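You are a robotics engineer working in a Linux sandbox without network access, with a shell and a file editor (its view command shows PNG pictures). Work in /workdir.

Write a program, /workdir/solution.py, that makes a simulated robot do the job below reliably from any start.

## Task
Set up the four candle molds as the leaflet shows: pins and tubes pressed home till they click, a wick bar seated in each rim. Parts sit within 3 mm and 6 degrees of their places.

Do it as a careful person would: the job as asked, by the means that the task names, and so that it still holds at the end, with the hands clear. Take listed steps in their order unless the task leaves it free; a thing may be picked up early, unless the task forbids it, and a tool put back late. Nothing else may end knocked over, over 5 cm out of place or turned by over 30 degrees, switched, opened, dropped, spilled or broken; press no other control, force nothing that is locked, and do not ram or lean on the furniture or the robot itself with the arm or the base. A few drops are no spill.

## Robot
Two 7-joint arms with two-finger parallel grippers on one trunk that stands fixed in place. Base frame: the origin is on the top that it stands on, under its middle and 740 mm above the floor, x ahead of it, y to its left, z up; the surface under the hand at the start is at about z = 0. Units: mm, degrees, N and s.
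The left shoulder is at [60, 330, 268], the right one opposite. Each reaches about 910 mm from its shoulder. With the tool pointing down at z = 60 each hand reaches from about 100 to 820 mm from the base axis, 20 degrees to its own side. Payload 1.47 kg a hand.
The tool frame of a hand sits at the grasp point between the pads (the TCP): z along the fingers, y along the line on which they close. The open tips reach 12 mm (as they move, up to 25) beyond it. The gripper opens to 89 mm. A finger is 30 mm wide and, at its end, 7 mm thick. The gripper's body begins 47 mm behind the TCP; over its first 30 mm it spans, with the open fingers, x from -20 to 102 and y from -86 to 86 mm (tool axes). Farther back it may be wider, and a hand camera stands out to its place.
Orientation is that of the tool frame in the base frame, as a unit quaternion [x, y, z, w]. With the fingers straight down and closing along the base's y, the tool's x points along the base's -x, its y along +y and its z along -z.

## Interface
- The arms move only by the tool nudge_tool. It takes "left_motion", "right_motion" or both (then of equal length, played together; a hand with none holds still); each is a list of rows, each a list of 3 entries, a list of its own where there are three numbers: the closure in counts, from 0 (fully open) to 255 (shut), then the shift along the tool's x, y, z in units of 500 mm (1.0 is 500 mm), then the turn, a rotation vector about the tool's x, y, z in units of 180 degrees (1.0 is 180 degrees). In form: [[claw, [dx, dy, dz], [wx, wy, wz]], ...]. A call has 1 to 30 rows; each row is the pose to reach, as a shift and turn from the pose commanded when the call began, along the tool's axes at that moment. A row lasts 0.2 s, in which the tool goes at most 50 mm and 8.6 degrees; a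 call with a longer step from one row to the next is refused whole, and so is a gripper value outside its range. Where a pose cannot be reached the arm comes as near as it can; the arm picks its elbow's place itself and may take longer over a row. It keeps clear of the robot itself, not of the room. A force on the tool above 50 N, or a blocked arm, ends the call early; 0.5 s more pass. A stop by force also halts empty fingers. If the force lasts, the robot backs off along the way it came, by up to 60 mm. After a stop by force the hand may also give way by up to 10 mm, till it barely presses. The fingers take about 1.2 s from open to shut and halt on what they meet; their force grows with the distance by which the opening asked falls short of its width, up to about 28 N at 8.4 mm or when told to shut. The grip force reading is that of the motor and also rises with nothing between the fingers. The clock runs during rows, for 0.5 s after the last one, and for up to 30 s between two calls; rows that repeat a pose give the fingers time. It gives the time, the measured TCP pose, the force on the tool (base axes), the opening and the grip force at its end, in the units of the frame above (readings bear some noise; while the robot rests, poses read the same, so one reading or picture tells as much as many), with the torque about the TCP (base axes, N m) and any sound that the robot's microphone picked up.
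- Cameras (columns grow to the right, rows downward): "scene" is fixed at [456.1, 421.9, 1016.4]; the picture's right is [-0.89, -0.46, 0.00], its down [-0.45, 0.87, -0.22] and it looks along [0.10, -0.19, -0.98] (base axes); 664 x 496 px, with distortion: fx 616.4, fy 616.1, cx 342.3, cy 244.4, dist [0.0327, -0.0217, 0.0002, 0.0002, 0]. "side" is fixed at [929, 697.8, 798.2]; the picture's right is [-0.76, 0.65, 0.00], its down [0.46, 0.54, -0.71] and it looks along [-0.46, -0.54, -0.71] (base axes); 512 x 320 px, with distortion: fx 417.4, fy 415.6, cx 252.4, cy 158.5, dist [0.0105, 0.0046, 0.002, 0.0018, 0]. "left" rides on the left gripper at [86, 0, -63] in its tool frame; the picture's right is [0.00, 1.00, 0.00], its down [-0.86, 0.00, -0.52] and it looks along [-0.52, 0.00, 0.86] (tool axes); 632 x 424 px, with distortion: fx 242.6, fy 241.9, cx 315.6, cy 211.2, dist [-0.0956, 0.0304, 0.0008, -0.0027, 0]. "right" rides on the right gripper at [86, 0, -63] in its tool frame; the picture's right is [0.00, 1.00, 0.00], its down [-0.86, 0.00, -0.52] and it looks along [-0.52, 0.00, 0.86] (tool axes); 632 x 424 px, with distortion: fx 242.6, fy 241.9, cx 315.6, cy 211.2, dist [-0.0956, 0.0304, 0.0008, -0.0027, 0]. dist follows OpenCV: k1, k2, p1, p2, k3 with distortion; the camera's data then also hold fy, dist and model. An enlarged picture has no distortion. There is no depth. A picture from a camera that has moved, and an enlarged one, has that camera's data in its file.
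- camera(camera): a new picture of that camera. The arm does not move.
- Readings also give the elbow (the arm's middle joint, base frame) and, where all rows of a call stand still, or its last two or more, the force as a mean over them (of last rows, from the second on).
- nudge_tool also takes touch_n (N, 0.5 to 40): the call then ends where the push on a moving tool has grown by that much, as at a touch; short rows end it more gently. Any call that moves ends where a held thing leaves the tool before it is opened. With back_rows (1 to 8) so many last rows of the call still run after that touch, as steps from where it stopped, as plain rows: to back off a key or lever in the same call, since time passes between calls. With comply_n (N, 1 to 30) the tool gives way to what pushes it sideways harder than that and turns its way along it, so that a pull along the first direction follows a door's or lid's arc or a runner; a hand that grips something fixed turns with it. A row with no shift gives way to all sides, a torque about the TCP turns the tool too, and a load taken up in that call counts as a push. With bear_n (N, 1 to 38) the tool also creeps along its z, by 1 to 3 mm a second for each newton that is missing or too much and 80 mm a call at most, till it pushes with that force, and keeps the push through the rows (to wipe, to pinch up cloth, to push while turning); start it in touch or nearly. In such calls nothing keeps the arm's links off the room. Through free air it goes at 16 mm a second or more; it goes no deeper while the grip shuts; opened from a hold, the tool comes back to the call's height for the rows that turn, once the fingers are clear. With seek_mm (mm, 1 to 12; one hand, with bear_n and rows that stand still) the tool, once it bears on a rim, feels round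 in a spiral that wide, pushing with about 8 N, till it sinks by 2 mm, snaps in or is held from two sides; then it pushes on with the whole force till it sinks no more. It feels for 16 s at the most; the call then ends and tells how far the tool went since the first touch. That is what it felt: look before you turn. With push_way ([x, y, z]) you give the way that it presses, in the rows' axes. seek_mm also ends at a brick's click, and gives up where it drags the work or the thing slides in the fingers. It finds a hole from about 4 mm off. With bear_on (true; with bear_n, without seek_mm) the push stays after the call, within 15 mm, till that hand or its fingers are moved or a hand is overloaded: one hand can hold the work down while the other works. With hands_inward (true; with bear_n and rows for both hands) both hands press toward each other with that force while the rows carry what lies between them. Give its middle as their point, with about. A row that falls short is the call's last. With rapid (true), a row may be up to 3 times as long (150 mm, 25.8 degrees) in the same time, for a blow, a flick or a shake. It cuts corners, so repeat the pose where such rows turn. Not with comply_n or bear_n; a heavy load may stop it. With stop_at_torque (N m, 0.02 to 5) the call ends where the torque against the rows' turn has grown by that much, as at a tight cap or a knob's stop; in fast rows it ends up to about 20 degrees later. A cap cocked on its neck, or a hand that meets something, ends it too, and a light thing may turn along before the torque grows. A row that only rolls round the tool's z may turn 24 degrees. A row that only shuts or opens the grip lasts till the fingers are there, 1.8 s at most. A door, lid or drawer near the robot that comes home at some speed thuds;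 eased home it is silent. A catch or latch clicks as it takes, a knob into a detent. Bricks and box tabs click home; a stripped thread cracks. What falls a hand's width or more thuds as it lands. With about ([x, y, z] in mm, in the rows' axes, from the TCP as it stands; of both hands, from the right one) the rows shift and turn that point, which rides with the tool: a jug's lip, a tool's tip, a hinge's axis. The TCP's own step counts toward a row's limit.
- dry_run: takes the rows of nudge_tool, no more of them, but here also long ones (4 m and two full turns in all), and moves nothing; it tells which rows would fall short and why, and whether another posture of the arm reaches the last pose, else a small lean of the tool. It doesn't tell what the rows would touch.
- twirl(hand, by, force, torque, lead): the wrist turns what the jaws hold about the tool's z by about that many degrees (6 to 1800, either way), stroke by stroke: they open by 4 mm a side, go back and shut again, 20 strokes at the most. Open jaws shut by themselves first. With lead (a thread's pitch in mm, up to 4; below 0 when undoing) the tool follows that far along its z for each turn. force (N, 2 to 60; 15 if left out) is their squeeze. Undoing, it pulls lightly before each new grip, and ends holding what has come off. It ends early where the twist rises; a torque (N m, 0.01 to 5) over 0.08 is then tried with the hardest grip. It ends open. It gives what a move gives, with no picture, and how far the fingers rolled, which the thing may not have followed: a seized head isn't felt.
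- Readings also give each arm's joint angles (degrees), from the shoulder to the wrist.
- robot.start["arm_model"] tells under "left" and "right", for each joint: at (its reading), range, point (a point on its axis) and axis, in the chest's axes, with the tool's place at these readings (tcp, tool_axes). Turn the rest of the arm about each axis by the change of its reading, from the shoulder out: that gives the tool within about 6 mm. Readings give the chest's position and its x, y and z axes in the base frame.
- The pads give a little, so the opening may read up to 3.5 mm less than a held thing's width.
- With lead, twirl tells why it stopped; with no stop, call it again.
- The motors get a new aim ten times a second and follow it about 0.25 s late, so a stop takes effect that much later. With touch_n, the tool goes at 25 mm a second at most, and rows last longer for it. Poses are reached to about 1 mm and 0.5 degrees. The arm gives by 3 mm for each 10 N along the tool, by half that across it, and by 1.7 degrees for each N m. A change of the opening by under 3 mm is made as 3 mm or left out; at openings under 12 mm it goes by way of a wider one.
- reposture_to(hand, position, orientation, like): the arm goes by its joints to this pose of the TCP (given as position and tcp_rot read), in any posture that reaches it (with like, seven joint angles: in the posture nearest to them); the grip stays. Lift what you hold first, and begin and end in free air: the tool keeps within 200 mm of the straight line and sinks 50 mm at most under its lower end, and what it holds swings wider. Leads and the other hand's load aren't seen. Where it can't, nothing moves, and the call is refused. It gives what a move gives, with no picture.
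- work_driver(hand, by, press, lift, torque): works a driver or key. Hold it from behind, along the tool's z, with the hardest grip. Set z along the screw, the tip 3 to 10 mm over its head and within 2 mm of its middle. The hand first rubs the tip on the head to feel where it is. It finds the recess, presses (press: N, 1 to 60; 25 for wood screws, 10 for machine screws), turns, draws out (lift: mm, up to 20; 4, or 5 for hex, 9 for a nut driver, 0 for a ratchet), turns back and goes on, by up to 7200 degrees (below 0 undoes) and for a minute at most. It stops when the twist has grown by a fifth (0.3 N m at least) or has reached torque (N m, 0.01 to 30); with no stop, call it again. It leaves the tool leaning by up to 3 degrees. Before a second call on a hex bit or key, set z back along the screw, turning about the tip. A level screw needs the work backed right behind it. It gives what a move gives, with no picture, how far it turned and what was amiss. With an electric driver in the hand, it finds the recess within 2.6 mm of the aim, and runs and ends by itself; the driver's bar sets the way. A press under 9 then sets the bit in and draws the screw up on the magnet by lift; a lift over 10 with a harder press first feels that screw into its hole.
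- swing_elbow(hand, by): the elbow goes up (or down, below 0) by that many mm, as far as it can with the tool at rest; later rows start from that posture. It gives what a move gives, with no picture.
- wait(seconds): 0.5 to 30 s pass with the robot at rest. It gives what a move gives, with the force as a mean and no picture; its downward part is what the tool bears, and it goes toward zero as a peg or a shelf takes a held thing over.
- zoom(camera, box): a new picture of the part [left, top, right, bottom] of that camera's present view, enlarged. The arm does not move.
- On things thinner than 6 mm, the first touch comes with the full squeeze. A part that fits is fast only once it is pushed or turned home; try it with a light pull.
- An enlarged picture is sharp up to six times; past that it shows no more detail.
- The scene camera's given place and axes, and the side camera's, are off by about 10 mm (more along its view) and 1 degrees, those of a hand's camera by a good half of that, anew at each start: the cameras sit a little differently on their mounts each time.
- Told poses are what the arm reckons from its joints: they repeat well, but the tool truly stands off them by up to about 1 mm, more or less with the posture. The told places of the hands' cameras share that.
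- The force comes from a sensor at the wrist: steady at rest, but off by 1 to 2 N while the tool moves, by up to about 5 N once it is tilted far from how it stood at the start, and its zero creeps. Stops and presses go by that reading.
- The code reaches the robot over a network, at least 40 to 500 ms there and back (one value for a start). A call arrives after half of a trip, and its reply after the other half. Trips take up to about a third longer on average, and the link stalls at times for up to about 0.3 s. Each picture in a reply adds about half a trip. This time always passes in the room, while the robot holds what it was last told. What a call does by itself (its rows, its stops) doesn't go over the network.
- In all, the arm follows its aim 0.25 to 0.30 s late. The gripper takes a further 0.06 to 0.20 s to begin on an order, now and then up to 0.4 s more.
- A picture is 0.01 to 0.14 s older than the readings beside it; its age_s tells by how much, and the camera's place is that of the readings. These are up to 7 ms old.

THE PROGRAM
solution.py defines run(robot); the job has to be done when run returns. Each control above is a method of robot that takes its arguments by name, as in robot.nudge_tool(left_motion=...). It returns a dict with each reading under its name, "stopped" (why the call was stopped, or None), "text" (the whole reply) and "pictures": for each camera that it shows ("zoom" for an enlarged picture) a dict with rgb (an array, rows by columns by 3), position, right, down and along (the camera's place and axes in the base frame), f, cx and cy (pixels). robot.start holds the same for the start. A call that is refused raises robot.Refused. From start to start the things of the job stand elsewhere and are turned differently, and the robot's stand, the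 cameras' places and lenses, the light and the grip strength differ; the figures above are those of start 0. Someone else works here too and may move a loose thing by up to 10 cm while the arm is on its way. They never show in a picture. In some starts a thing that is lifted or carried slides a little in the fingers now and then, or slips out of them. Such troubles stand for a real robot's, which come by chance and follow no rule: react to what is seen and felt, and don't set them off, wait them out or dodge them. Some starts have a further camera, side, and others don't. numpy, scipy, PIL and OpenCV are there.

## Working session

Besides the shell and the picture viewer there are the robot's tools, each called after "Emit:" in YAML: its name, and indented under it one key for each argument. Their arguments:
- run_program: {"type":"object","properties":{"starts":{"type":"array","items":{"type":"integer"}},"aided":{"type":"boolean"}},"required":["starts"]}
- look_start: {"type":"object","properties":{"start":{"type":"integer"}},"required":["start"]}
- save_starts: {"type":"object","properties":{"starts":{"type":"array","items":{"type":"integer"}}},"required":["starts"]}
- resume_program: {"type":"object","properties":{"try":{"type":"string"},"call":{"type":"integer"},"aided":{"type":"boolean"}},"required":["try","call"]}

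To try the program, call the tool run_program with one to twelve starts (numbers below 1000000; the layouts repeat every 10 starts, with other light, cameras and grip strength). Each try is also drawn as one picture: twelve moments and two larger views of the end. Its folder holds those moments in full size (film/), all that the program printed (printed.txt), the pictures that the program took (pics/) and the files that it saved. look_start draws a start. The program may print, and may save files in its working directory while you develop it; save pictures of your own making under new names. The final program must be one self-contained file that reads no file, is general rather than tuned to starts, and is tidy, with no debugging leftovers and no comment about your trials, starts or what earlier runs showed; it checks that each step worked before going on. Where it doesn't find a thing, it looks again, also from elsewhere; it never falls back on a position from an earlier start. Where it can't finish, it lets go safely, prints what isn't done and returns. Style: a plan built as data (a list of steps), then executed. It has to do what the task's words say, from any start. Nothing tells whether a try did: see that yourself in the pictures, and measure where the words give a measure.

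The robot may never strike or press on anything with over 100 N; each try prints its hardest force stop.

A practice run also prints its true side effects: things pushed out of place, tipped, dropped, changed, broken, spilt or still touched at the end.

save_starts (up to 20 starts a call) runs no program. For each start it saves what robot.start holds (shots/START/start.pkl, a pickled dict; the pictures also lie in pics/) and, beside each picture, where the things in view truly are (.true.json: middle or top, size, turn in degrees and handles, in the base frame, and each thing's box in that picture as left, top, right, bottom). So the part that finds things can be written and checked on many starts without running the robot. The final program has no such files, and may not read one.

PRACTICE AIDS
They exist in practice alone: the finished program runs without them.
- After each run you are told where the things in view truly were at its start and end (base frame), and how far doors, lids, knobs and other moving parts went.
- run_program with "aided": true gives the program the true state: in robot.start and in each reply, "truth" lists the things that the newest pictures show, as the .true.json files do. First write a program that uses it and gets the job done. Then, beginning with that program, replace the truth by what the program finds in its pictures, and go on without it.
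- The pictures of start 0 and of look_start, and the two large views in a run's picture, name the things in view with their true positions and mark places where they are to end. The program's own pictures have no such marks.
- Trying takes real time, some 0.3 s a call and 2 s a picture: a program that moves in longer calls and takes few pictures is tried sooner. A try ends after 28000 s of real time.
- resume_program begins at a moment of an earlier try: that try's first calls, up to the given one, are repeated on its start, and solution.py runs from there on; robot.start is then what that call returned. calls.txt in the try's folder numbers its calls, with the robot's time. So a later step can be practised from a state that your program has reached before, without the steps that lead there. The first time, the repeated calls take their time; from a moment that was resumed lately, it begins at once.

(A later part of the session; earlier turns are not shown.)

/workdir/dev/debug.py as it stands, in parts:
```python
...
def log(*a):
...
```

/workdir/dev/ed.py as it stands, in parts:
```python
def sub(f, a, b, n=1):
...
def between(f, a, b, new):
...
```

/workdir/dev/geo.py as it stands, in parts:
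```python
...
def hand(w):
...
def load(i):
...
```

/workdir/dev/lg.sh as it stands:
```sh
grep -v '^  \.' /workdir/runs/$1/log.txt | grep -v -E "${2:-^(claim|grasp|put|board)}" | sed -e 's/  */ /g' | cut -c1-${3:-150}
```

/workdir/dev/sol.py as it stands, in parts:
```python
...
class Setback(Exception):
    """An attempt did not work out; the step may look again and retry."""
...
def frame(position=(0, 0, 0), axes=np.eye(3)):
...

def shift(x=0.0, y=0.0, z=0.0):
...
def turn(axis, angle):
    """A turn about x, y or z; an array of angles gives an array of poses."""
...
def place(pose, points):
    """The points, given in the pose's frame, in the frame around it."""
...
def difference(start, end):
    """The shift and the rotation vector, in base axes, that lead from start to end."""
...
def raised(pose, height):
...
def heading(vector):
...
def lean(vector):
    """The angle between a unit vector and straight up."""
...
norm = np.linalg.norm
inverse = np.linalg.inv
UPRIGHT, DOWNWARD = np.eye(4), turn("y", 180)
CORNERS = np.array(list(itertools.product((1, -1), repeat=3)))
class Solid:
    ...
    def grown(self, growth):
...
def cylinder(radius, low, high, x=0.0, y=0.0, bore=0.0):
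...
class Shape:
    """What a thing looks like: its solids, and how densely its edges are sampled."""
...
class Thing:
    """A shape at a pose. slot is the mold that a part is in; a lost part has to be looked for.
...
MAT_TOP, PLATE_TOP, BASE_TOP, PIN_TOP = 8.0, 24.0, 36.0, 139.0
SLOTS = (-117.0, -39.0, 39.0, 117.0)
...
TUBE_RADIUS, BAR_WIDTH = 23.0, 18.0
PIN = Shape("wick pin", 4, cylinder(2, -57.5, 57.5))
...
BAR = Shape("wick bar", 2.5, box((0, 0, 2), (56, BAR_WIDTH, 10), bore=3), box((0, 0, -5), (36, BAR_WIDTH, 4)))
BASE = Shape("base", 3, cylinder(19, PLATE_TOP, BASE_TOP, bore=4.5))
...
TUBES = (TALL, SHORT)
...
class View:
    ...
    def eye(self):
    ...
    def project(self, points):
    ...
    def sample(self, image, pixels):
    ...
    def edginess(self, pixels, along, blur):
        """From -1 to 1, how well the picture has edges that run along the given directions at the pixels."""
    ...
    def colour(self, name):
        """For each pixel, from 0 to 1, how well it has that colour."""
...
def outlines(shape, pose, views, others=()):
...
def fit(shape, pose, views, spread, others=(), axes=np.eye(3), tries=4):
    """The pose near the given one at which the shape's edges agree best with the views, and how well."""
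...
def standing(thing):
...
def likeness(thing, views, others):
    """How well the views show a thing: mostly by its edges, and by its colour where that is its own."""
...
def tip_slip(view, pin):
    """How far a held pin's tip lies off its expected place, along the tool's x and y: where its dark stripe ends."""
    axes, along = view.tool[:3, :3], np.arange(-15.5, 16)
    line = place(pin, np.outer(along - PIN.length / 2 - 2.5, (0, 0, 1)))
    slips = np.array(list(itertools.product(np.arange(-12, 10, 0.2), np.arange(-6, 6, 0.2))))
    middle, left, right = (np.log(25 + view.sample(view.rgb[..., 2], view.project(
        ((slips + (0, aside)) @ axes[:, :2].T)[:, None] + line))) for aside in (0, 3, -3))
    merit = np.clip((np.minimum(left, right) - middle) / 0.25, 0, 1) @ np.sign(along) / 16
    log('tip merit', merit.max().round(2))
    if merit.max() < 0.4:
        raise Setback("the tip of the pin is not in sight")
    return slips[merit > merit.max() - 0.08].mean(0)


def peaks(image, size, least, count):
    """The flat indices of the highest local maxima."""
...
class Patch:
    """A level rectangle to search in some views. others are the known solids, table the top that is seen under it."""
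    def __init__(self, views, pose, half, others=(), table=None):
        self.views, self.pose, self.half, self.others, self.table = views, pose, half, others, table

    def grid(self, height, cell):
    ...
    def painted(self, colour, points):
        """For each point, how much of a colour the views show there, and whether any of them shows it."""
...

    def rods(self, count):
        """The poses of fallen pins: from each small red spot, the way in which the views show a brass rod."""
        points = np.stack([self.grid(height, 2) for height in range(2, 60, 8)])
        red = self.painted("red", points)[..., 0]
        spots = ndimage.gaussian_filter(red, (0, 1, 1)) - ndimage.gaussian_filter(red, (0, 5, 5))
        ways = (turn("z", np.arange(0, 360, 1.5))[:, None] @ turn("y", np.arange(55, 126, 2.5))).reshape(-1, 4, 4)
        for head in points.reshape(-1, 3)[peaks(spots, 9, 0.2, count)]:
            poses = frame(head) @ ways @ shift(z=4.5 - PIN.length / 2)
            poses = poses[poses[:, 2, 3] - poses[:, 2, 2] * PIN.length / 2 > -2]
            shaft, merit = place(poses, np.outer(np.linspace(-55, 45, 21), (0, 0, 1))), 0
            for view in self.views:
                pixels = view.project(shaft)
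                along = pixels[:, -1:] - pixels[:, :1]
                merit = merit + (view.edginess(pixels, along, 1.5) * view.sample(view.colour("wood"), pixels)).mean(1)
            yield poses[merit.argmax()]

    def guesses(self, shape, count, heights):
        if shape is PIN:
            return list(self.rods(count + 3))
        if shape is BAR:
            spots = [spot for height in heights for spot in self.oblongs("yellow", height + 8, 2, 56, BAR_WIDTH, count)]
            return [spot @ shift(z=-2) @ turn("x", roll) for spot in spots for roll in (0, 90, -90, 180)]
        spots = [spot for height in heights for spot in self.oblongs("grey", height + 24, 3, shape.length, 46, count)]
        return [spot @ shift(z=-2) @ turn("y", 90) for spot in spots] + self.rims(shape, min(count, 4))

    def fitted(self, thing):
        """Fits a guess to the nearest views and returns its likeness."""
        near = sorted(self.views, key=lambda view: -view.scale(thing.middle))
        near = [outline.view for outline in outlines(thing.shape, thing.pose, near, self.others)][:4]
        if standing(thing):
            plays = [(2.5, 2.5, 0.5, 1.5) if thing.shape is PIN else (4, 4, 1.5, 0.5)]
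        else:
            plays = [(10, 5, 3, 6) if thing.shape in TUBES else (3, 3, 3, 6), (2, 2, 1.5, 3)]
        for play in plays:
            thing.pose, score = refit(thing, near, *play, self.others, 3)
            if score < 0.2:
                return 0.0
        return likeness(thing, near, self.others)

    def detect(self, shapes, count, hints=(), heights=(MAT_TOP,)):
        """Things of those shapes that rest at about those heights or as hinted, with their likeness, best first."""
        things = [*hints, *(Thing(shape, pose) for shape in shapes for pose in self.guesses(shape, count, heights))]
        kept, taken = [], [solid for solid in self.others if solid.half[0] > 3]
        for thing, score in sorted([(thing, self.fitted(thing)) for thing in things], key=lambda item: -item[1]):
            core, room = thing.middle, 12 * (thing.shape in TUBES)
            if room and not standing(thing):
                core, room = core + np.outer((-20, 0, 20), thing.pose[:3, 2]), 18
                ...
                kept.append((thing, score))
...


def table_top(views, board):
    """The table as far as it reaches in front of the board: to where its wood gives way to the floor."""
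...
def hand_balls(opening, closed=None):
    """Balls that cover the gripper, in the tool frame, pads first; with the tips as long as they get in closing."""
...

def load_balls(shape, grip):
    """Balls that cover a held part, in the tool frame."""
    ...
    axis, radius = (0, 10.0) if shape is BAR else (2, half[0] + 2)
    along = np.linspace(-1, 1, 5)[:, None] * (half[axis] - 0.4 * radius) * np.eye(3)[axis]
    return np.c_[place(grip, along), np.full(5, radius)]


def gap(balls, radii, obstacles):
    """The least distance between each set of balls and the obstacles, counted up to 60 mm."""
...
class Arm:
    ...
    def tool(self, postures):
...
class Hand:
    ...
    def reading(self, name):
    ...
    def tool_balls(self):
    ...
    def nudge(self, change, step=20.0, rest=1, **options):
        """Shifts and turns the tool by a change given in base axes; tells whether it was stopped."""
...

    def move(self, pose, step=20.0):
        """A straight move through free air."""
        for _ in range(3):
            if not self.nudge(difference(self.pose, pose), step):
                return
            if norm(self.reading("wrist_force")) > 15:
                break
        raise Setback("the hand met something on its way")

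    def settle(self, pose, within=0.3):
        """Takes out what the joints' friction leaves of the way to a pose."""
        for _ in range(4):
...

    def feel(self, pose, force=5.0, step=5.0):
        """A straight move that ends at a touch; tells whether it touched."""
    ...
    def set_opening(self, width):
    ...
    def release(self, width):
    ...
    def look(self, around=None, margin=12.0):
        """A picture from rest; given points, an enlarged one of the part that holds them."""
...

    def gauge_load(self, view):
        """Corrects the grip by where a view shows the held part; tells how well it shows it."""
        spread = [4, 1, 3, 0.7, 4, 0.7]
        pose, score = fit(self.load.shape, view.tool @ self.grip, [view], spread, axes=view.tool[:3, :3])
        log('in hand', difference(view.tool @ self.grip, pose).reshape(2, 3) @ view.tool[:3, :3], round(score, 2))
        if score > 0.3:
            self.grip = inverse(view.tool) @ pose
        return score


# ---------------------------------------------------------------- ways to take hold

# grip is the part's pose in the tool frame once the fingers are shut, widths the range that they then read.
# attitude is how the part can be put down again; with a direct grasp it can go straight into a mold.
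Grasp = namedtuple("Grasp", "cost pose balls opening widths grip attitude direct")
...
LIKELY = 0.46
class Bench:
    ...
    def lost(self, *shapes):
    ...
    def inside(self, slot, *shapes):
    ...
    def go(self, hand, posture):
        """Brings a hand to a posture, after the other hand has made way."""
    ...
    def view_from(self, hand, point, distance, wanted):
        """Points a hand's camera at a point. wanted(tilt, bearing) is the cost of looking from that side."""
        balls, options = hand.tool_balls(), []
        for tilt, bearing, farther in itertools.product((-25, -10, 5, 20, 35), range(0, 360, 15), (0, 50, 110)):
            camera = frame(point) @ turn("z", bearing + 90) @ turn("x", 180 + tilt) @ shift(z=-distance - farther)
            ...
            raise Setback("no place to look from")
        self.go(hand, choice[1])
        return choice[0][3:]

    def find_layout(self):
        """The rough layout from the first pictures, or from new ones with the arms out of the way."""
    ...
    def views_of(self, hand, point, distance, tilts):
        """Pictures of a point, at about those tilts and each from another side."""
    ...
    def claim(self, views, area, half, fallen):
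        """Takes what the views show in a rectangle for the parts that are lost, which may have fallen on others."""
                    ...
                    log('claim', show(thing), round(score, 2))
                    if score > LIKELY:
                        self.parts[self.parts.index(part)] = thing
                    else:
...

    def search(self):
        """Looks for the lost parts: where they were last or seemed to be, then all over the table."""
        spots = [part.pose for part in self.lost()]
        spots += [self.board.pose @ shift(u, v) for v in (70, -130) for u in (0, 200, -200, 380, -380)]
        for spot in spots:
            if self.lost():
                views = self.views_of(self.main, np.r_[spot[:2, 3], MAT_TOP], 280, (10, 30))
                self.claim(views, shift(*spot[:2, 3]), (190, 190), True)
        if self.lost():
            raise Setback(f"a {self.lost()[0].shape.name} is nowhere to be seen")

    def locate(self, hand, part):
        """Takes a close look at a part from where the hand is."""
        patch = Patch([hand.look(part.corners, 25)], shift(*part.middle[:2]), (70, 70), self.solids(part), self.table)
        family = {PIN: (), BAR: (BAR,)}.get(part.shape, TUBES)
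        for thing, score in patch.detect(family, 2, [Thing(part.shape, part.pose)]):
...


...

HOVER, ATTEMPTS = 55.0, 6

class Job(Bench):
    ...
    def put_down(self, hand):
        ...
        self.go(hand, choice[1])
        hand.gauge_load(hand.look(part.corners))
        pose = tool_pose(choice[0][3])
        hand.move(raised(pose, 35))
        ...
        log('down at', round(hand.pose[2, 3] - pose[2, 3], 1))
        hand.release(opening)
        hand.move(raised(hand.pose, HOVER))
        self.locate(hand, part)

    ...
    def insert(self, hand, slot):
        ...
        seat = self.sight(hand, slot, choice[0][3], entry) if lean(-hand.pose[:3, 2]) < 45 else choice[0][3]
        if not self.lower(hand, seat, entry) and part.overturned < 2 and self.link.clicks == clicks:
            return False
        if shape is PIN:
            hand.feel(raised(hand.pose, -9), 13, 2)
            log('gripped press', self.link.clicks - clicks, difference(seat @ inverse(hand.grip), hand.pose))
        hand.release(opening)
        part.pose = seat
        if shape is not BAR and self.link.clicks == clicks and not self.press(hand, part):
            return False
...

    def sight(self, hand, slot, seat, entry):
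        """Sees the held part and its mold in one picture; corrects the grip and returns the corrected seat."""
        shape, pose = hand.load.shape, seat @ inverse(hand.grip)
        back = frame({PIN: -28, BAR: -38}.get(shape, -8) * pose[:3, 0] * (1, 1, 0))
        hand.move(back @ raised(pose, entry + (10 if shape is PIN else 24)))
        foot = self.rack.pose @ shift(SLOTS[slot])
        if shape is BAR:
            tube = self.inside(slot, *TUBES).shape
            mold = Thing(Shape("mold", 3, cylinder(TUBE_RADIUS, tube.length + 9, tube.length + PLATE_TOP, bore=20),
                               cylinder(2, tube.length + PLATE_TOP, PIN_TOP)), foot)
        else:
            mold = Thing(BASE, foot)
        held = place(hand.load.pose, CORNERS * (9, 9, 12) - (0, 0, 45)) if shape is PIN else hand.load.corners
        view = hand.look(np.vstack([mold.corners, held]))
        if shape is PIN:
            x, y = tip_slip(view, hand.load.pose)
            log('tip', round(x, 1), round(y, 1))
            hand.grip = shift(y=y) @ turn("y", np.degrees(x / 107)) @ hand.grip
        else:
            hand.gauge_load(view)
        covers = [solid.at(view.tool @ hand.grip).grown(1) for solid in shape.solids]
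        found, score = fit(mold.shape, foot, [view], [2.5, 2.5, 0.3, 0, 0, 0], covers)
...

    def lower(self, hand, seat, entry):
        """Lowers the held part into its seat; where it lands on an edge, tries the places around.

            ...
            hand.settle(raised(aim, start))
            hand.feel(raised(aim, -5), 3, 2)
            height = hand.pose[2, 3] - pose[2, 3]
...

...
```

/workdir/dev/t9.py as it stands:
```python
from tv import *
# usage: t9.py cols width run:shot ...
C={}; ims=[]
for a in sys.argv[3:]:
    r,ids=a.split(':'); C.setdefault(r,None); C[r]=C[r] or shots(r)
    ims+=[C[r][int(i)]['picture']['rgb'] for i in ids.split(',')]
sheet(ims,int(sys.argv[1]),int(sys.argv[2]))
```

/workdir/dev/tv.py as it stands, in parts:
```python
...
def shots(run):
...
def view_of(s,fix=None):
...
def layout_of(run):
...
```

```bash
cd /workdir/dev; grep -E 'shot [0-9]+$|^claim|SETBACK' ../runs/028_start53/log.txt | sed -e 's/  */ /g' -e "s/{.*}//" | cut -c1-60 | sed -n '22,75p' | tr '\n' ';'; echo; grep -h '  bear' ../runs/028_start{44,45,49,42,50}/log.txt | awk '$NF==1{print $2, $(NF-1)}' | sort | uniq -c | awk '{printf "%s x F%s w%s; ", $1,$2,$3}'; python3 t9.py 3 520 028_start53:14,15,18,19,20,66
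```

```text
claim wick bar [ 344.8 -195.8 15.6] y-23.1 t2.2 T[344.0, -19; . 60 zoom  shot 10;!!! SETBACK the part slipped out of the fingers; . 73 camera  shot 11; . 80 camera  shot 12;claim wick pin [ 551.7 -166.6 11.8] y-23.1 t90.7 T[551.0, -1; . 87 zoom  shot 13;!!! SETBACK the part slipped out of the fingers; . 100 camera  shot 14; . 104 camera  shot 15;claim wick pin [ 499.7 -500.9 55.4] y-41.3 t83.6 T[664.0, -4; . 107 camera  shot 16; . 113 camera  shot 17;claim wick pin [ 658.1 -408.5 39.3] y117.7 t65.7 T[664.0, -4; . 116 camera  shot 18; . 121 camera  shot 19;claim wick pin [ 662.6 -419.6 29.9] y-35.9 t67.4 T[664.0, -4; . 125 zoom  shot 20;!!! SETBACK the fingers did not get round the wick pin; . 135 camera  shot 21; . 141 camera  shot 22;claim wick pin [ 666.8 -431.3 37.7] y-56.1 t121.6 T[664.0, -; . 146 zoom  shot 23;!!! SETBACK the fingers did not get round the wick pin; . 158 camera  shot 24; . 162 camera  shot 25;claim wick pin [ 664.5 -425.9 30.8] y-56.5 t109.7 T[664.0, -; . 166 zoom  shot 26;!!! SETBACK the wick pin does not go into its place; . 262 zoom  shot 27; . 271 zoom  shot 28; . 299 zoom  shot 29; . 308 zoom  shot 30;!!! SETBACK the wick pin does not stand in its place; . 325 camera  shot 31; . 333 camera  shot 32;claim wick pin [ 433.8 -194.4 83.9] y-37.6 t118.4 T[535.0, -; . 340 zoom  shot 33;!!! SETBACK the wick pin is not where it was; . 346 camera  shot 34; . 354 camera  shot 35;claim wick pin [330.3 -89.3 77.9] y109.3 t109.2 T[333.0, -99; . 358 zoom  shot 36; . 367 zoom  shot 37; . 389 zoom  shot 38;!!! SETBACK the wick pin is not where it was; . 394 camera  shot 39; . 397 camera  shot 40;claim wick pin [ 319. -103.9 21. ] y134.8 t87.8 T[305.0, -70; . 400 camera  shot 41; . 406 camera  shot 42;claim wick pin [ 655.5 -421.3 24. ] y95.3 t69.7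 T[650.0, -36; . 413 zoom  shot 43;!!! SETBACK the wick pin is not where it was;
9 x F17 w0.0; 1 x F17 w26.4; 1 x F17 w29.3; 1 x F17 w30.4; 2 x F17 w31.6; 1 x F17 w34.6; 1 x F17 w34.8; 1 x F22 w30.7; 1 x F22 w31.5; 1 x F22 w31.9; 1 x F22 w33.6; 1 x F22 w33.7; 1 x F22 w33.9; 1 x F22 w44.0; 1 x F26 w31.6; 1 x F26 w31.9; 1 x F26 w33.6; 1 x F30 w32.0; 1 x F30 w32.9; 1 x F34 w33.6; 
```

View /workdir/dev/a.png

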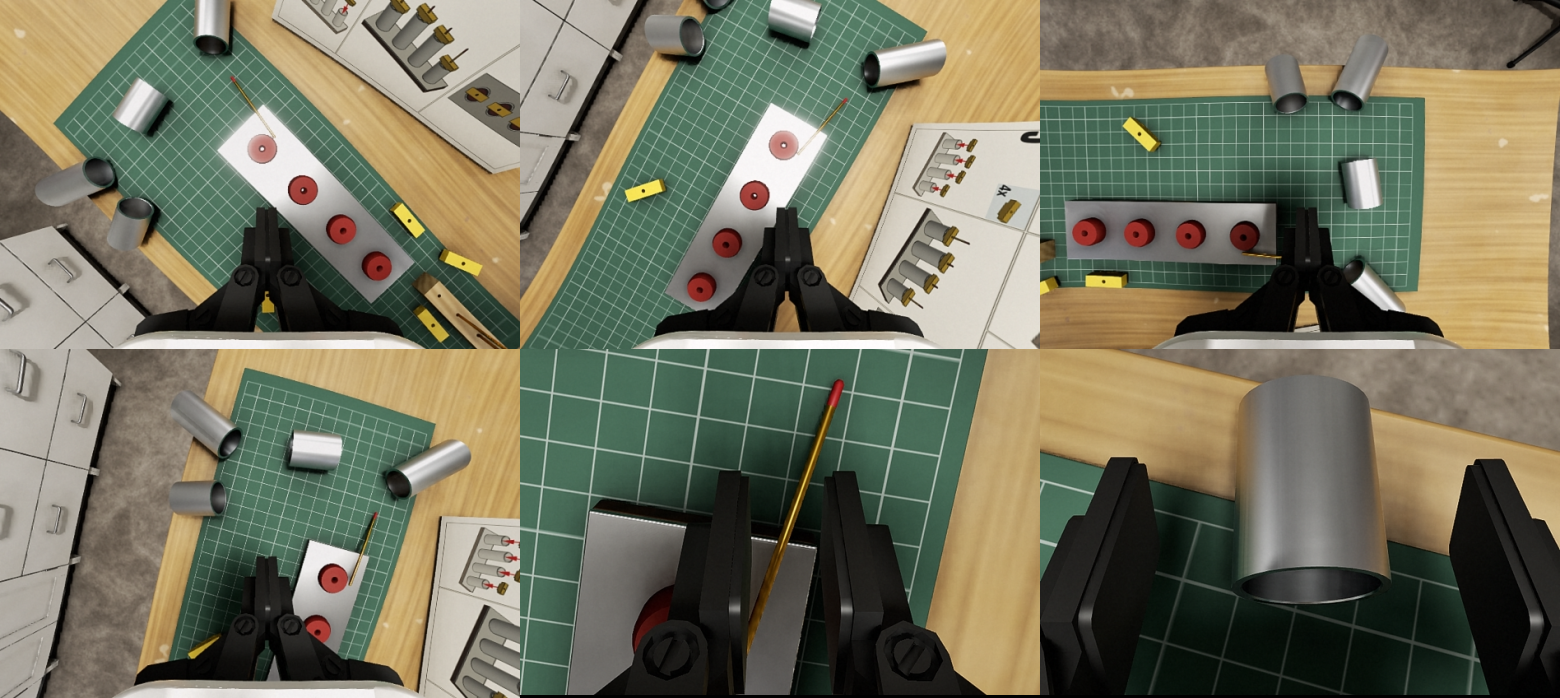

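```bash
cd /workdir/dev; for p in '2.2  0.9' '2.   1.7' '3.5  4.7'; do grep -B2 -A19 "gripped press 0 \[ $p" ../runs/028_start53/log.txt | sed -e 's/  */ /g' | grep -v '^ bear' | cut -c1-120; echo; done; grep -B14 -A3 'does not go into' ../runs/028_start42/log.txt | grep -v '^  \.' | cut -c1-120;  sh lg.sh 028_start42 '^(xx)' 150 | grep -B16 -A12 'does not go into' | grep -v lowered
```

```text
lowered 0 0 1.0 above floor inf torque [0.18, 0.04, 0.01]
 . 445 nudge r 13 [542.9, -255.1, 131.8] F [-0.6, 1.6, 11.5] w 3.9
gripped press 0 [ 2.2 0.9 0.5 0.1 -0.4 0.1]
 . 446 nudge r [542.7, -255.2, 132.0] F [0.1, -0.3, -0.3] w 19.9
 . 447 nudge r [540.6, -256.4, 163.8] F [0.2, 0.0, -0.3] w 19.9
 . 448 nudge r [541.2, -256.1, 164.6] F [0.4, -0.3, 2.2] w 0.0
 . 449 nudge r [539.5, -255.4, 169.7] F [0.3, -0.2, -0.6] w 0.0
 . 450 nudge r [541.0, -256.3, 171.2] F [0.2, -0.2, -0.5] w 0.0
 . 451 nudge r [540.0, -255.8, 171.1] F [0.2, -0.1, -0.4] w 0.0
 . 452 nudge r [540.2, -255.8, 171.0] F [0.2, 0.0, -0.3] w 0.0
 . 453 nudge r 3 [541.8, -255.7, 164.7] F [0.1, -0.3, 0.8] w 0.0 stopped in row 6 (right hand): the force on the tool ch
touch -0.1
 . 454 nudge r [543.1, -256.6, 163.2] F [-1.2, -1.2, 11.5] w 0.0
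 . 455 nudge r [542.6, -256.5, 162.7] F [1.2, -0.1, 14.7] w 0.0
 . 456 nudge r [542.4, -256.9, 161.5] F [-0.5, -1.4, 20.5] w 0.0
 . 457 nudge r [542.7, -257.8, 160.8] F [-2.0, -1.2, 24.5] w 0.0
 . 458 nudge r [536.7, -259.1, 118.7] F [0.1, -3.2, 2.4] w 0.0

lowered 0 0 -0.5 above floor inf torque [0.07, 0.02, 0.0]
 . 484 nudge r 13 [487.5, -198.6, 130.7] F [0.0, 0.6, 1.3] w 3.9 stopped in row 6 (right hand): the force on the tool ch
gripped press 0 [ 2. 1.7 -0.5 0.4 -0.6 0.1]
 . 485 nudge r [487.5, -198.6, 130.6] F [0.2, 0.0, -0.3] w 19.9
 . 486 nudge r [487.3, -198.7, 172.2] F [0.2, -0.2, -0.4] w 19.9
 . 487 nudge r [487.3, -198.7, 172.0] F [0.1, -0.2, -0.5] w 0.0
 . 488 nudge r [486.7, -200.1, 171.1] F [0.1, -0.2, -0.3] w 0.0
 . 489 nudge r [485.2, -200.3, 171.0] F [0.1, -0.2, -0.2] w 0.0
 . 490 nudge r 3 [485.3, -200.0, 164.8] F [0.4, -0.1, 1.0] w 0.0 stopped in row 6 (right hand): the force on the tool ch
touch -0.0
 . 491 nudge r [488.1, -200.1, 163.6] F [-0.5, -0.8, 12.2] w 0.0
 . 492 nudge r [488.2, -200.6, 163.4] F [-0.7, -1.2, 16.9] w 0.0
 . 493 nudge r [488.2, -200.9, 163.1] F [-1.5, -1.5, 22.0] w 0.0
 . 494 nudge r [488.3, -201.8, 162.7] F [-0.3, -1.0, 24.8] w 0.0
 . 495 nudge r [488.0, -202.0, 162.4] F [-0.2, -0.7, 28.7] w 0.0
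 . 496 nudge r [487.8, -202.3, 161.7] F [-4.6, -1.9, 35.4] w 0.0

lowered 1 -1 1.3 above floor inf torque [-0.03, 0.02, 0.02]
 . 569 nudge r 13 [544.4, -250.8, 131.2] F [-0.2, -0.7, 11.7] w 3.9
gripped press 0 [ 3.5 4.7 0.6 -0. -0.3 -0.2]
 . 570 nudge r [544.3, -250.7, 131.4] F [0.1, 0.0, -0.2] w 19.9
 . 571 nudge r [542.3, -251.2, 164.3] F [0.2, -0.2, -0.3] w 19.9
 . 572 nudge r [542.4, -251.1, 164.7] F [0.3, -0.1, 1.3] w 0.0
 . 573 nudge r [540.2, -256.1, 169.9] F [0.5, -0.2, -0.3] w 0.0 stopped in row 3 (right hand): the held thing left the t
 . 574 nudge r 3 [541.0, -256.0, 164.9] F [0.4, 0.2, 0.8] w 0.0 stopped in row 6 (right hand): the force on the tool cha
touch 0.1
 . 575 nudge r [542.3, -256.6, 163.6] F [-0.3, -0.4, 11.7] w 0.0
 . 576 nudge r [542.0, -257.0, 163.4] F [1.1, -0.1, 14.4] w 0.0
 . 577 nudge r [541.8, -257.4, 163.2] F [1.4, -0.5, 20.0] w 0.0
 . 578 nudge r [541.4, -257.5, 162.8] F [-0.7, -1.6, 24.8] w 0.0
 . 579 nudge r [541.1, -258.1, 162.1] F [-2.6, -0.7, 28.9] w 0.0
 . 580 nudge r [540.3, -258.4, 162.0] F [-1.1, -1.8, 31.1] w 0.0
 . 581 nudge r [539.9, -258.9, 161.3] F [-6.0, -3.2, 36.7] w 0.0

lowered 1 -1 14.1 above floor inf torque [-0.12, 0.05, 0.02]
lowered -1 -1 14.4 above floor inf torque [-0.03, 0.05, 0.02]
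!!! SETBACK the wick pin does not go into its place
=== STEP fill ['wick pin', (3, 2, 1, 0)] 1 call 249
fill wick pin 0 [-45.  40.  86. 118. 139. -72.  31.]
grasp wick pin [ 199.7 -104. 65.1] y90.7 t0.9 T[200.0, -104.0, 66.0] y135.0 t1 cost 0 tilt 1 open 24 (2.5, 6) True [-34. 26. 110. 135. 151. -59. 64.]
fill wick pin 0 [-53. 40. 94. 124. 136. -67. 34.]
tip merit 0.72
tip -11.6 0.0
mold [-0.8 -0.6 -0. ] 0.72
!!! SETBACK the wick pin does not go into its place
=== STEP fill ['wick pin', (3, 2, 1, 0)] 1 call 249
fill wick pin 0 [-45. 40. 86. 118. 139. -72. 31.]
tip merit 0.99
tip -11.5 1.0
mold [-0.6 -0.3 0. ] 0.73
gripped press 1 [-0.2 0.5 2.8 -0.1 -0. -0. ]
FILLED wick pin [ 377.6 -234.3 81.2] y75.0 t0.0 T[406.0, -218.0, 101.0] y138.0 t7
=== STEP fill ['tall tube', (1, 2)] 0 call 263
grasp tall tube [ 649.4 -420.2 29.5] y123.6 t93.0 T[648.0, -419.0, 31.0] y35.0 t90 cost 1.5 tilt 31 open 70 (43, 49) False [-18. 54. 41. 78. 108. -64.
locate tall tube [ 648.2 -419. 31.8] y124.5 t90.0 T[648.0, -419.0, 31.0] y35.0 t90 0.55 moved [-1.2 1.2 2.3]
grasp tall tube [ 648.2 -419. 31.8] y124.5 t90.0 T[648.0, -419.0, 31.0] y35.0 t90 cost 1.5 tilt 28 open 70 (43, 49) False [-18. 54. 40. 76. 113. -63. 
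```

```bash
cd /workdir/dev; python3 - <<'E'
from ed import *
between('40_hand.py','    def move(self','    def settle','''    def move(self, pose, step=20.0):
        """A straight move through free air."""
        for attempt in range(3):
            stopped = self.nudge(difference(self.pose, pose), step)
            if stopped and norm(self.reading("wrist_force")) > 15:
                break
            if not stopped and (attempt or norm(difference(self.pose, pose)[:3]) < 4):
                return
        raise Setback("the hand met something on its way")

''')
between('40_hand.py','    def gauge_load',None,'''    def gauge_load(self, view):
        """Corrects the grip by where a view shows the held part, which may have slid between the pads."""
        shape, expected = self.load.shape, view.tool @ self.grip
        if shape is PIN:
            x, y = tip_slip(view, expected)
            log('tip', round(x, 1), round(y, 1))
            self.grip = shift(y=y) @ turn("y", np.degrees(x / 107)) @ self.grip
            return
        pose, score = max((fit(shape, expected, [view], [4 * wide, 1, 3 * wide, 0.7, 4 * wide, 0.7],
                               axes=view.tool[:3, :3]) for wide in (1, 2.5)), key=lambda result: result[1])
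        log('in hand', (difference(expected, pose).reshape(2, 3) @ view.tool[:3, :3]).ravel(), round(score, 2))
        if score > 0.35:
            self.grip = inverse(view.tool) @ pose
''')
sub('25_finding.py','np.arange(-12, 10, 0.2), np.arange(-6, 6, 0.2)','np.arange(-26, 14, 0.25), np.arange(-6, 6, 0.25)')
between('60_job.py','    def sight(','        covers =','''    def sight(self, hand, slot, seat, entry):
        """Sees the held part and its mold in one picture; corrects the grip and returns the corrected seat."""
        shape, foot = hand.load.shape, self.rack.pose @ shift(SLOTS[slot])
        if shape is BAR:
            tube = self.inside(slot, *TUBES).shape
            mold = Thing(Shape("mold", 3, cylinder(TUBE_RADIUS, tube.length + 9, tube.length + PLATE_TOP, bore=20),
                               cylinder(2, tube.length + PLATE_TOP, PIN_TOP)), foot)
        else:
            mold = Thing(BASE, foot)
        for _ in range(3):
            pose = seat @ inverse(hand.grip)
            back = frame({PIN: -30, BAR: -38}.get(shape, -8) * pose[:3, 0] * (1, 1, 0))
            hand.move(back @ raised(pose, entry + (10 if shape is PIN else 24)))
            held = place(hand.load.pose, CORNERS * (22, 9, 12) - (0, 0, 45)) if shape is PIN else hand.load.corners
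            view = hand.look(np.vstack([mold.corners, held]))
            hand.gauge_load(view)
            if norm(difference(pose, seat @ inverse(hand.grip))) < 6:
                break
''')
between('60_job.py','        if not self.lower(hand, seat, entry) and','        hand.release(opening)\n        part.pose = seat','''        if not self.lower(hand, seat, entry) and part.overturned < 2 and self.link.clicks == clicks:
            return False
        if shape is PIN and self.link.clicks == clicks:
            hand.feel(raised(hand.pose, -16), 18, 2)
            log('gripped press', self.link.clicks - clicks, difference(seat @ inverse(hand.grip), hand.pose))
            if self.link.clicks == clicks:
                self.lower(hand, seat, entry)
''')
sub('60_job.py','hand.feel(raised(aim, -5), 3, 2)','hand.feel(raised(aim, -12 if shape is PIN else -5), 6 if shape is PIN else 3, 2)')
sub('60_job.py','''        hand.gauge_load(hand.look(part.corners))
''','''        if part.shape is not PIN:
            hand.gauge_load(hand.look(part.corners))
''')
sub('60_job.py','HOVER, ATTEMPTS = 55.0, 6','HOVER, ATTEMPTS = 55.0, 10')
between('50_bench.py','    def search','    def locate','''    def search(self):
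        """Looks for the lost parts: where they were last or seem to be, then all over the table."""
        sweep = [(self.board.pose @ shift(u, v))[:3, 3] for v in (70, -130) for u in (0, 200, -200, 380, -380)]
        visited = []
        while self.lost():
            spots = [spot[:2] for spot in [part.middle for part in self.lost()] * (len(visited) < 12) + sweep
                     if all(norm(spot[:2] - other) > 60 for other in visited)]
            if not spots:
                raise Setback(f"a {self.lost()[0].shape.name} is nowhere to be seen")
            visited.append(spots[0])
            with suppress(Setback):
                views = self.views_of(self.main, np.r_[spots[0], MAT_TOP], 280, (10, 30))
                self.claim(views, shift(*spots[0]), (190, 190), True)

''')
sub('50_bench.py','balls, options = hand.tool_balls(), []\n        for tilt, bearing, farther','balls, options = hand.tool_balls() if hand.load else hand_balls(88), []\n        for tilt, bearing, farther')
sub('50_bench.py','''        self.go(hand, choice[1])
        return choice[0][3:]''','''        self.go(hand, choice[1])
        if not hand.load:
            hand.set_opening(88)
        return choice[0][3:]''')
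sub('50_bench.py','''                    if score > LIKELY:
                        self.parts''','''                    if score > LIKELY and len(outlines(thing.shape, thing.pose, views, patch.others)) > 1:
                        self.parts''')
between('25_finding.py','    def rods(','    def guesses','''    def afloat(self, shape, poses):
        """How far lying things are from resting on the table or the known solids with both of their halves."""
        balls = load_balls(shape, np.eye(4), 21)
        centres, radius = place(poses, balls[:, :3]), {PIN: 2, BAR: 7}.get(shape, TUBE_RADIUS)
        gaps = np.minimum(gap(centres[..., None, :], radius, self.others), centres[..., 2] - radius)
        return np.maximum(np.maximum(gaps[..., :11].min(-1), gaps[..., 10:].min(-1)), -gaps.min(-1))

    def rods(self, count):
        """The poses of fallen pins: from small red spots, the ways in which the views show a resting brass rod."""
        ways = (turn("z", np.arange(0, 360, 1.5))[:, None] @ turn("y", np.arange(55, 126, 2.5))).reshape(-1, 4, 4)
        found = []
        for height in range(2, 60, 8):
            points = self.grid(height, 2)
            red = self.painted("red", points)[..., 0]
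            spots = ndimage.gaussian_filter(red, 1) - 3 * ndimage.gaussian_filter(red, 5)
            for head in points.reshape(-1, 3)[peaks(spots, 9, 0.05, 6)]:
                poses = frame(head) @ ways @ shift(z=4.5 - PIN.length / 2)
                shaft, merit = place(poses, np.outer(np.linspace(-55, 45, 21), (0, 0, 1))), 0
                for view in self.views:
                    pixels = view.project(shaft)
                    edges = view.edginess(pixels, pixels[:, -1:] - pixels[:, :1], 1.5)
                    merit = merit + (edges * view.sample(view.colour("wood"), pixels)).mean(1)
                best = np.argsort(-merit)[:200]
                merit = merit[best] - np.maximum(self.afloat(PIN, poses[best]) - 4, 0) / 20
                found.append((merit.max(), poses[best[merit.argmax()]]))
        return [pose for _, pose in sorted(found, key=lambda entry: -entry[0])[:count]]

''')
sub('25_finding.py','return list(self.rods(count + 3))','return self.rods(count)')
sub('25_finding.py','''        return likeness(thing, near, self.others)
''','''        afloat = 0 if standing(thing) else self.afloat(thing.shape, thing.pose)
        return likeness(thing, near, self.others) - max(afloat - 6, 0) / 30
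''')
sub('30_arm.py','def load_balls(shape, grip):','def load_balls(shape, grip, count=5):')
sub('30_arm.py','np.linspace(-1, 1, 5)[:, None] * (half','np.linspace(-1, 1, count)[:, None] * (half')
sub('30_arm.py','np.full(5, radius)','np.full(count, radius)')
sub('25_finding.py','''        self.views, self.pose, self.half, self.others, self.table = views, pose, half, others, table
''','''        self.views, self.pose, self.half, self.table = views, pose, half, table
        self.others = [solid.grown(4) if solid.half[0] < 3 else solid for solid in others]
''')
sub('25_finding.py','kept, taken = [], [solid for solid in self.others if solid.half[0] > 3]','kept, taken = [], [solid for solid in self.others if solid.half[0] > 7]')
E
sh build.sh; cat > t29.py <<'E'
from tv import *
import sol; sol.log=lambda *a:None
run='028_start53'; S=shots(run); board,rack,leaf=layout_of(run); base=board.solids+rack.solids+leaf.solids
table=table_top([view_of(s,S[12]['fix']) for s in S[:10]],board.pose)
def pins(*P): return [s for p in P for s in Thing(PIN,shift(*p)).solids]
blk=[(363,-125,65.5),(335,-97,65.5),(306,-68,65.5)]
seat=lambda k:(rack.pose@shift(SLOTS[k],0,81.5))[:3,3]
cases=[((11,12),(533,-218),blk),((14,15),(640,-343),blk),((16,17),(650,-200),blk),((18,19),(750,-340),blk),((21,22),(658,-418),blk),((24,25),(667,-432),blk),
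 ((31,32),(540,-255),blk[1:]+[seat(3)]),((34,35),(434,-194),blk[1:]+[seat(3)]),((39,40),(330,-89),blk[2:]+[seat(3),seat(2)]),((41,42),(650,-200),blk[2:]+[seat(3),seat(2)])]
for ids,c,known in cases:
    V=[view_of(S[i]) for i in ids]; t0=time.time(); P=Patch(V,shift(*c),(190,190),base+pins(*known),table)
    hints=[Thing(PIN,shift(*seat(k))@shift(z=-52)@w@shift(z=53)) for k in range(4) if all(norm(seat(k)-q)>15 for q in known) for w in (UPRIGHT,*turn('z',range(0,360,60))@turn('y',6))]
    F=P.detect((PIN,),7,hints); print(ids,round(time.time()-t0,1))
    for th,sc in F[:3]: print('    ',th.middle,round(heading(th.pose[:3,2])),round(lean(th.pose[:3,2])),round(sc,2),len(outlines(PIN,th.pose,V,P.others)),round(float(P.afloat(PIN,th.pose)),1))
E
python3 t29.py
```

```text
(11, 12) 3.1
     [ 549.4 -164.8   11.1] -25 86 0.8 2 2.9
     [ 546.5 -166.6   18.2] -29 65 0.56 2 8.2
(14, 15) 2.8
     [ 663.5 -425.5   25.8] -57 106 0.67 2 2.9
(16, 17) 2.3
(18, 19) 2.4
     [ 660.6 -420.9   26. ] -50 90 0.76 2 2.5
(21, 22) 2.9
     [ 659.7 -418.6   29.8] -57 86 0.69 2 4.1
     [ 664.2 -425.4   21.3] -56 104 0.69 2 2.2
     [ 651.2 -372.5   82.2] -103 7 0.36 2 60.0
(24, 25) 2.7
     [ 663.8 -425.2   19.4] -56 102 0.75 2 3.4
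     [ 660.  -419.7   30. ] -56 86 0.71 2 4.6
     [ 655.6 -375.6   82.2] -68 9 0.33 2 60.0
(31, 32) 2.4
     [ 534.6 -257.1   82.2] -138 6 0.37 2 60.0
(34, 35) 2.6
     [ 534.5 -256.9   82.2] -141 5 0.62 2 60.0
     [ 627.7 -177.7    9.4] -103 88 0.32 2 2.1
     [ 343.7 -400.7   59.3] 147 91 0.26 1 1.7
(39, 40) 1.4
(41, 42) 1.9
     [ 534.7 -257.9   82.2] -146 5 0.7 2 60.0
     [ 543.2 -253.    82.2] 3 6 0.28 2 60.0
     [ 423.1 -274.4   12. ] -47 91 0.26 1 2.0
```

```bash
cd /workdir; ls dev dev/src; wc -l dev/src/*.py solution.py; cat dev/build.sh
```

```text
dev:
a.png
arm_ovl.py
ba0.py
base.py
build.sh
debug.py
e1.py
e2.py
e3.py
ed.py
exp.sh
exp3.py
exp4.py
fake.py
fitted.pkl
geo.py
kin.py
kin0.py
lf.py
lg.sh
mont.py
o1.txt
o2.txt
off.py
ov.py
ov0.png
ov12.png
ov18.png
ov6.png
ovl.py
reach.py
sol.py
src
src_v1
src_v2
src_v3
src_v4
st.py
t1.py
t10.out
t10.py
t11.py
t12.py
t13.py
t14.py
t15.py
t16.py
t17.py
t18.py
t19.py
t2.py
t20.py
t21.py
t22.py
t23.py
t24.py
t25.py
t26.py
t27.py
t28.py
t29.py
t3.py
t4.py
t5.py
t6.py
t7.py
t8.py
t9.py
tips.pkl
tv.py
vis0.py

dev/src:
10_geometry.py
20_vision.py
25_finding.py
30_arm.py
40_hand.py
45_grasps.py
50_bench.py
60_job.py
90_run.py
   227 dev/src/10_geometry.py
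   209 dev/src/20_vision.py
   248 dev/src/25_finding.py
   206 dev/src/30_arm.py
   170 dev/src/40_hand.py
   126 dev/src/45_grasps.py
   239 dev/src/50_bench.py
   355 dev/src/60_job.py
    25 dev/src/90_run.py
  1853 solution.py
  3658 total
cd /workdir; cat dev/src/*.py > dev/sol.py; cat dev/sol.py dev/debug.py > solution.py
```

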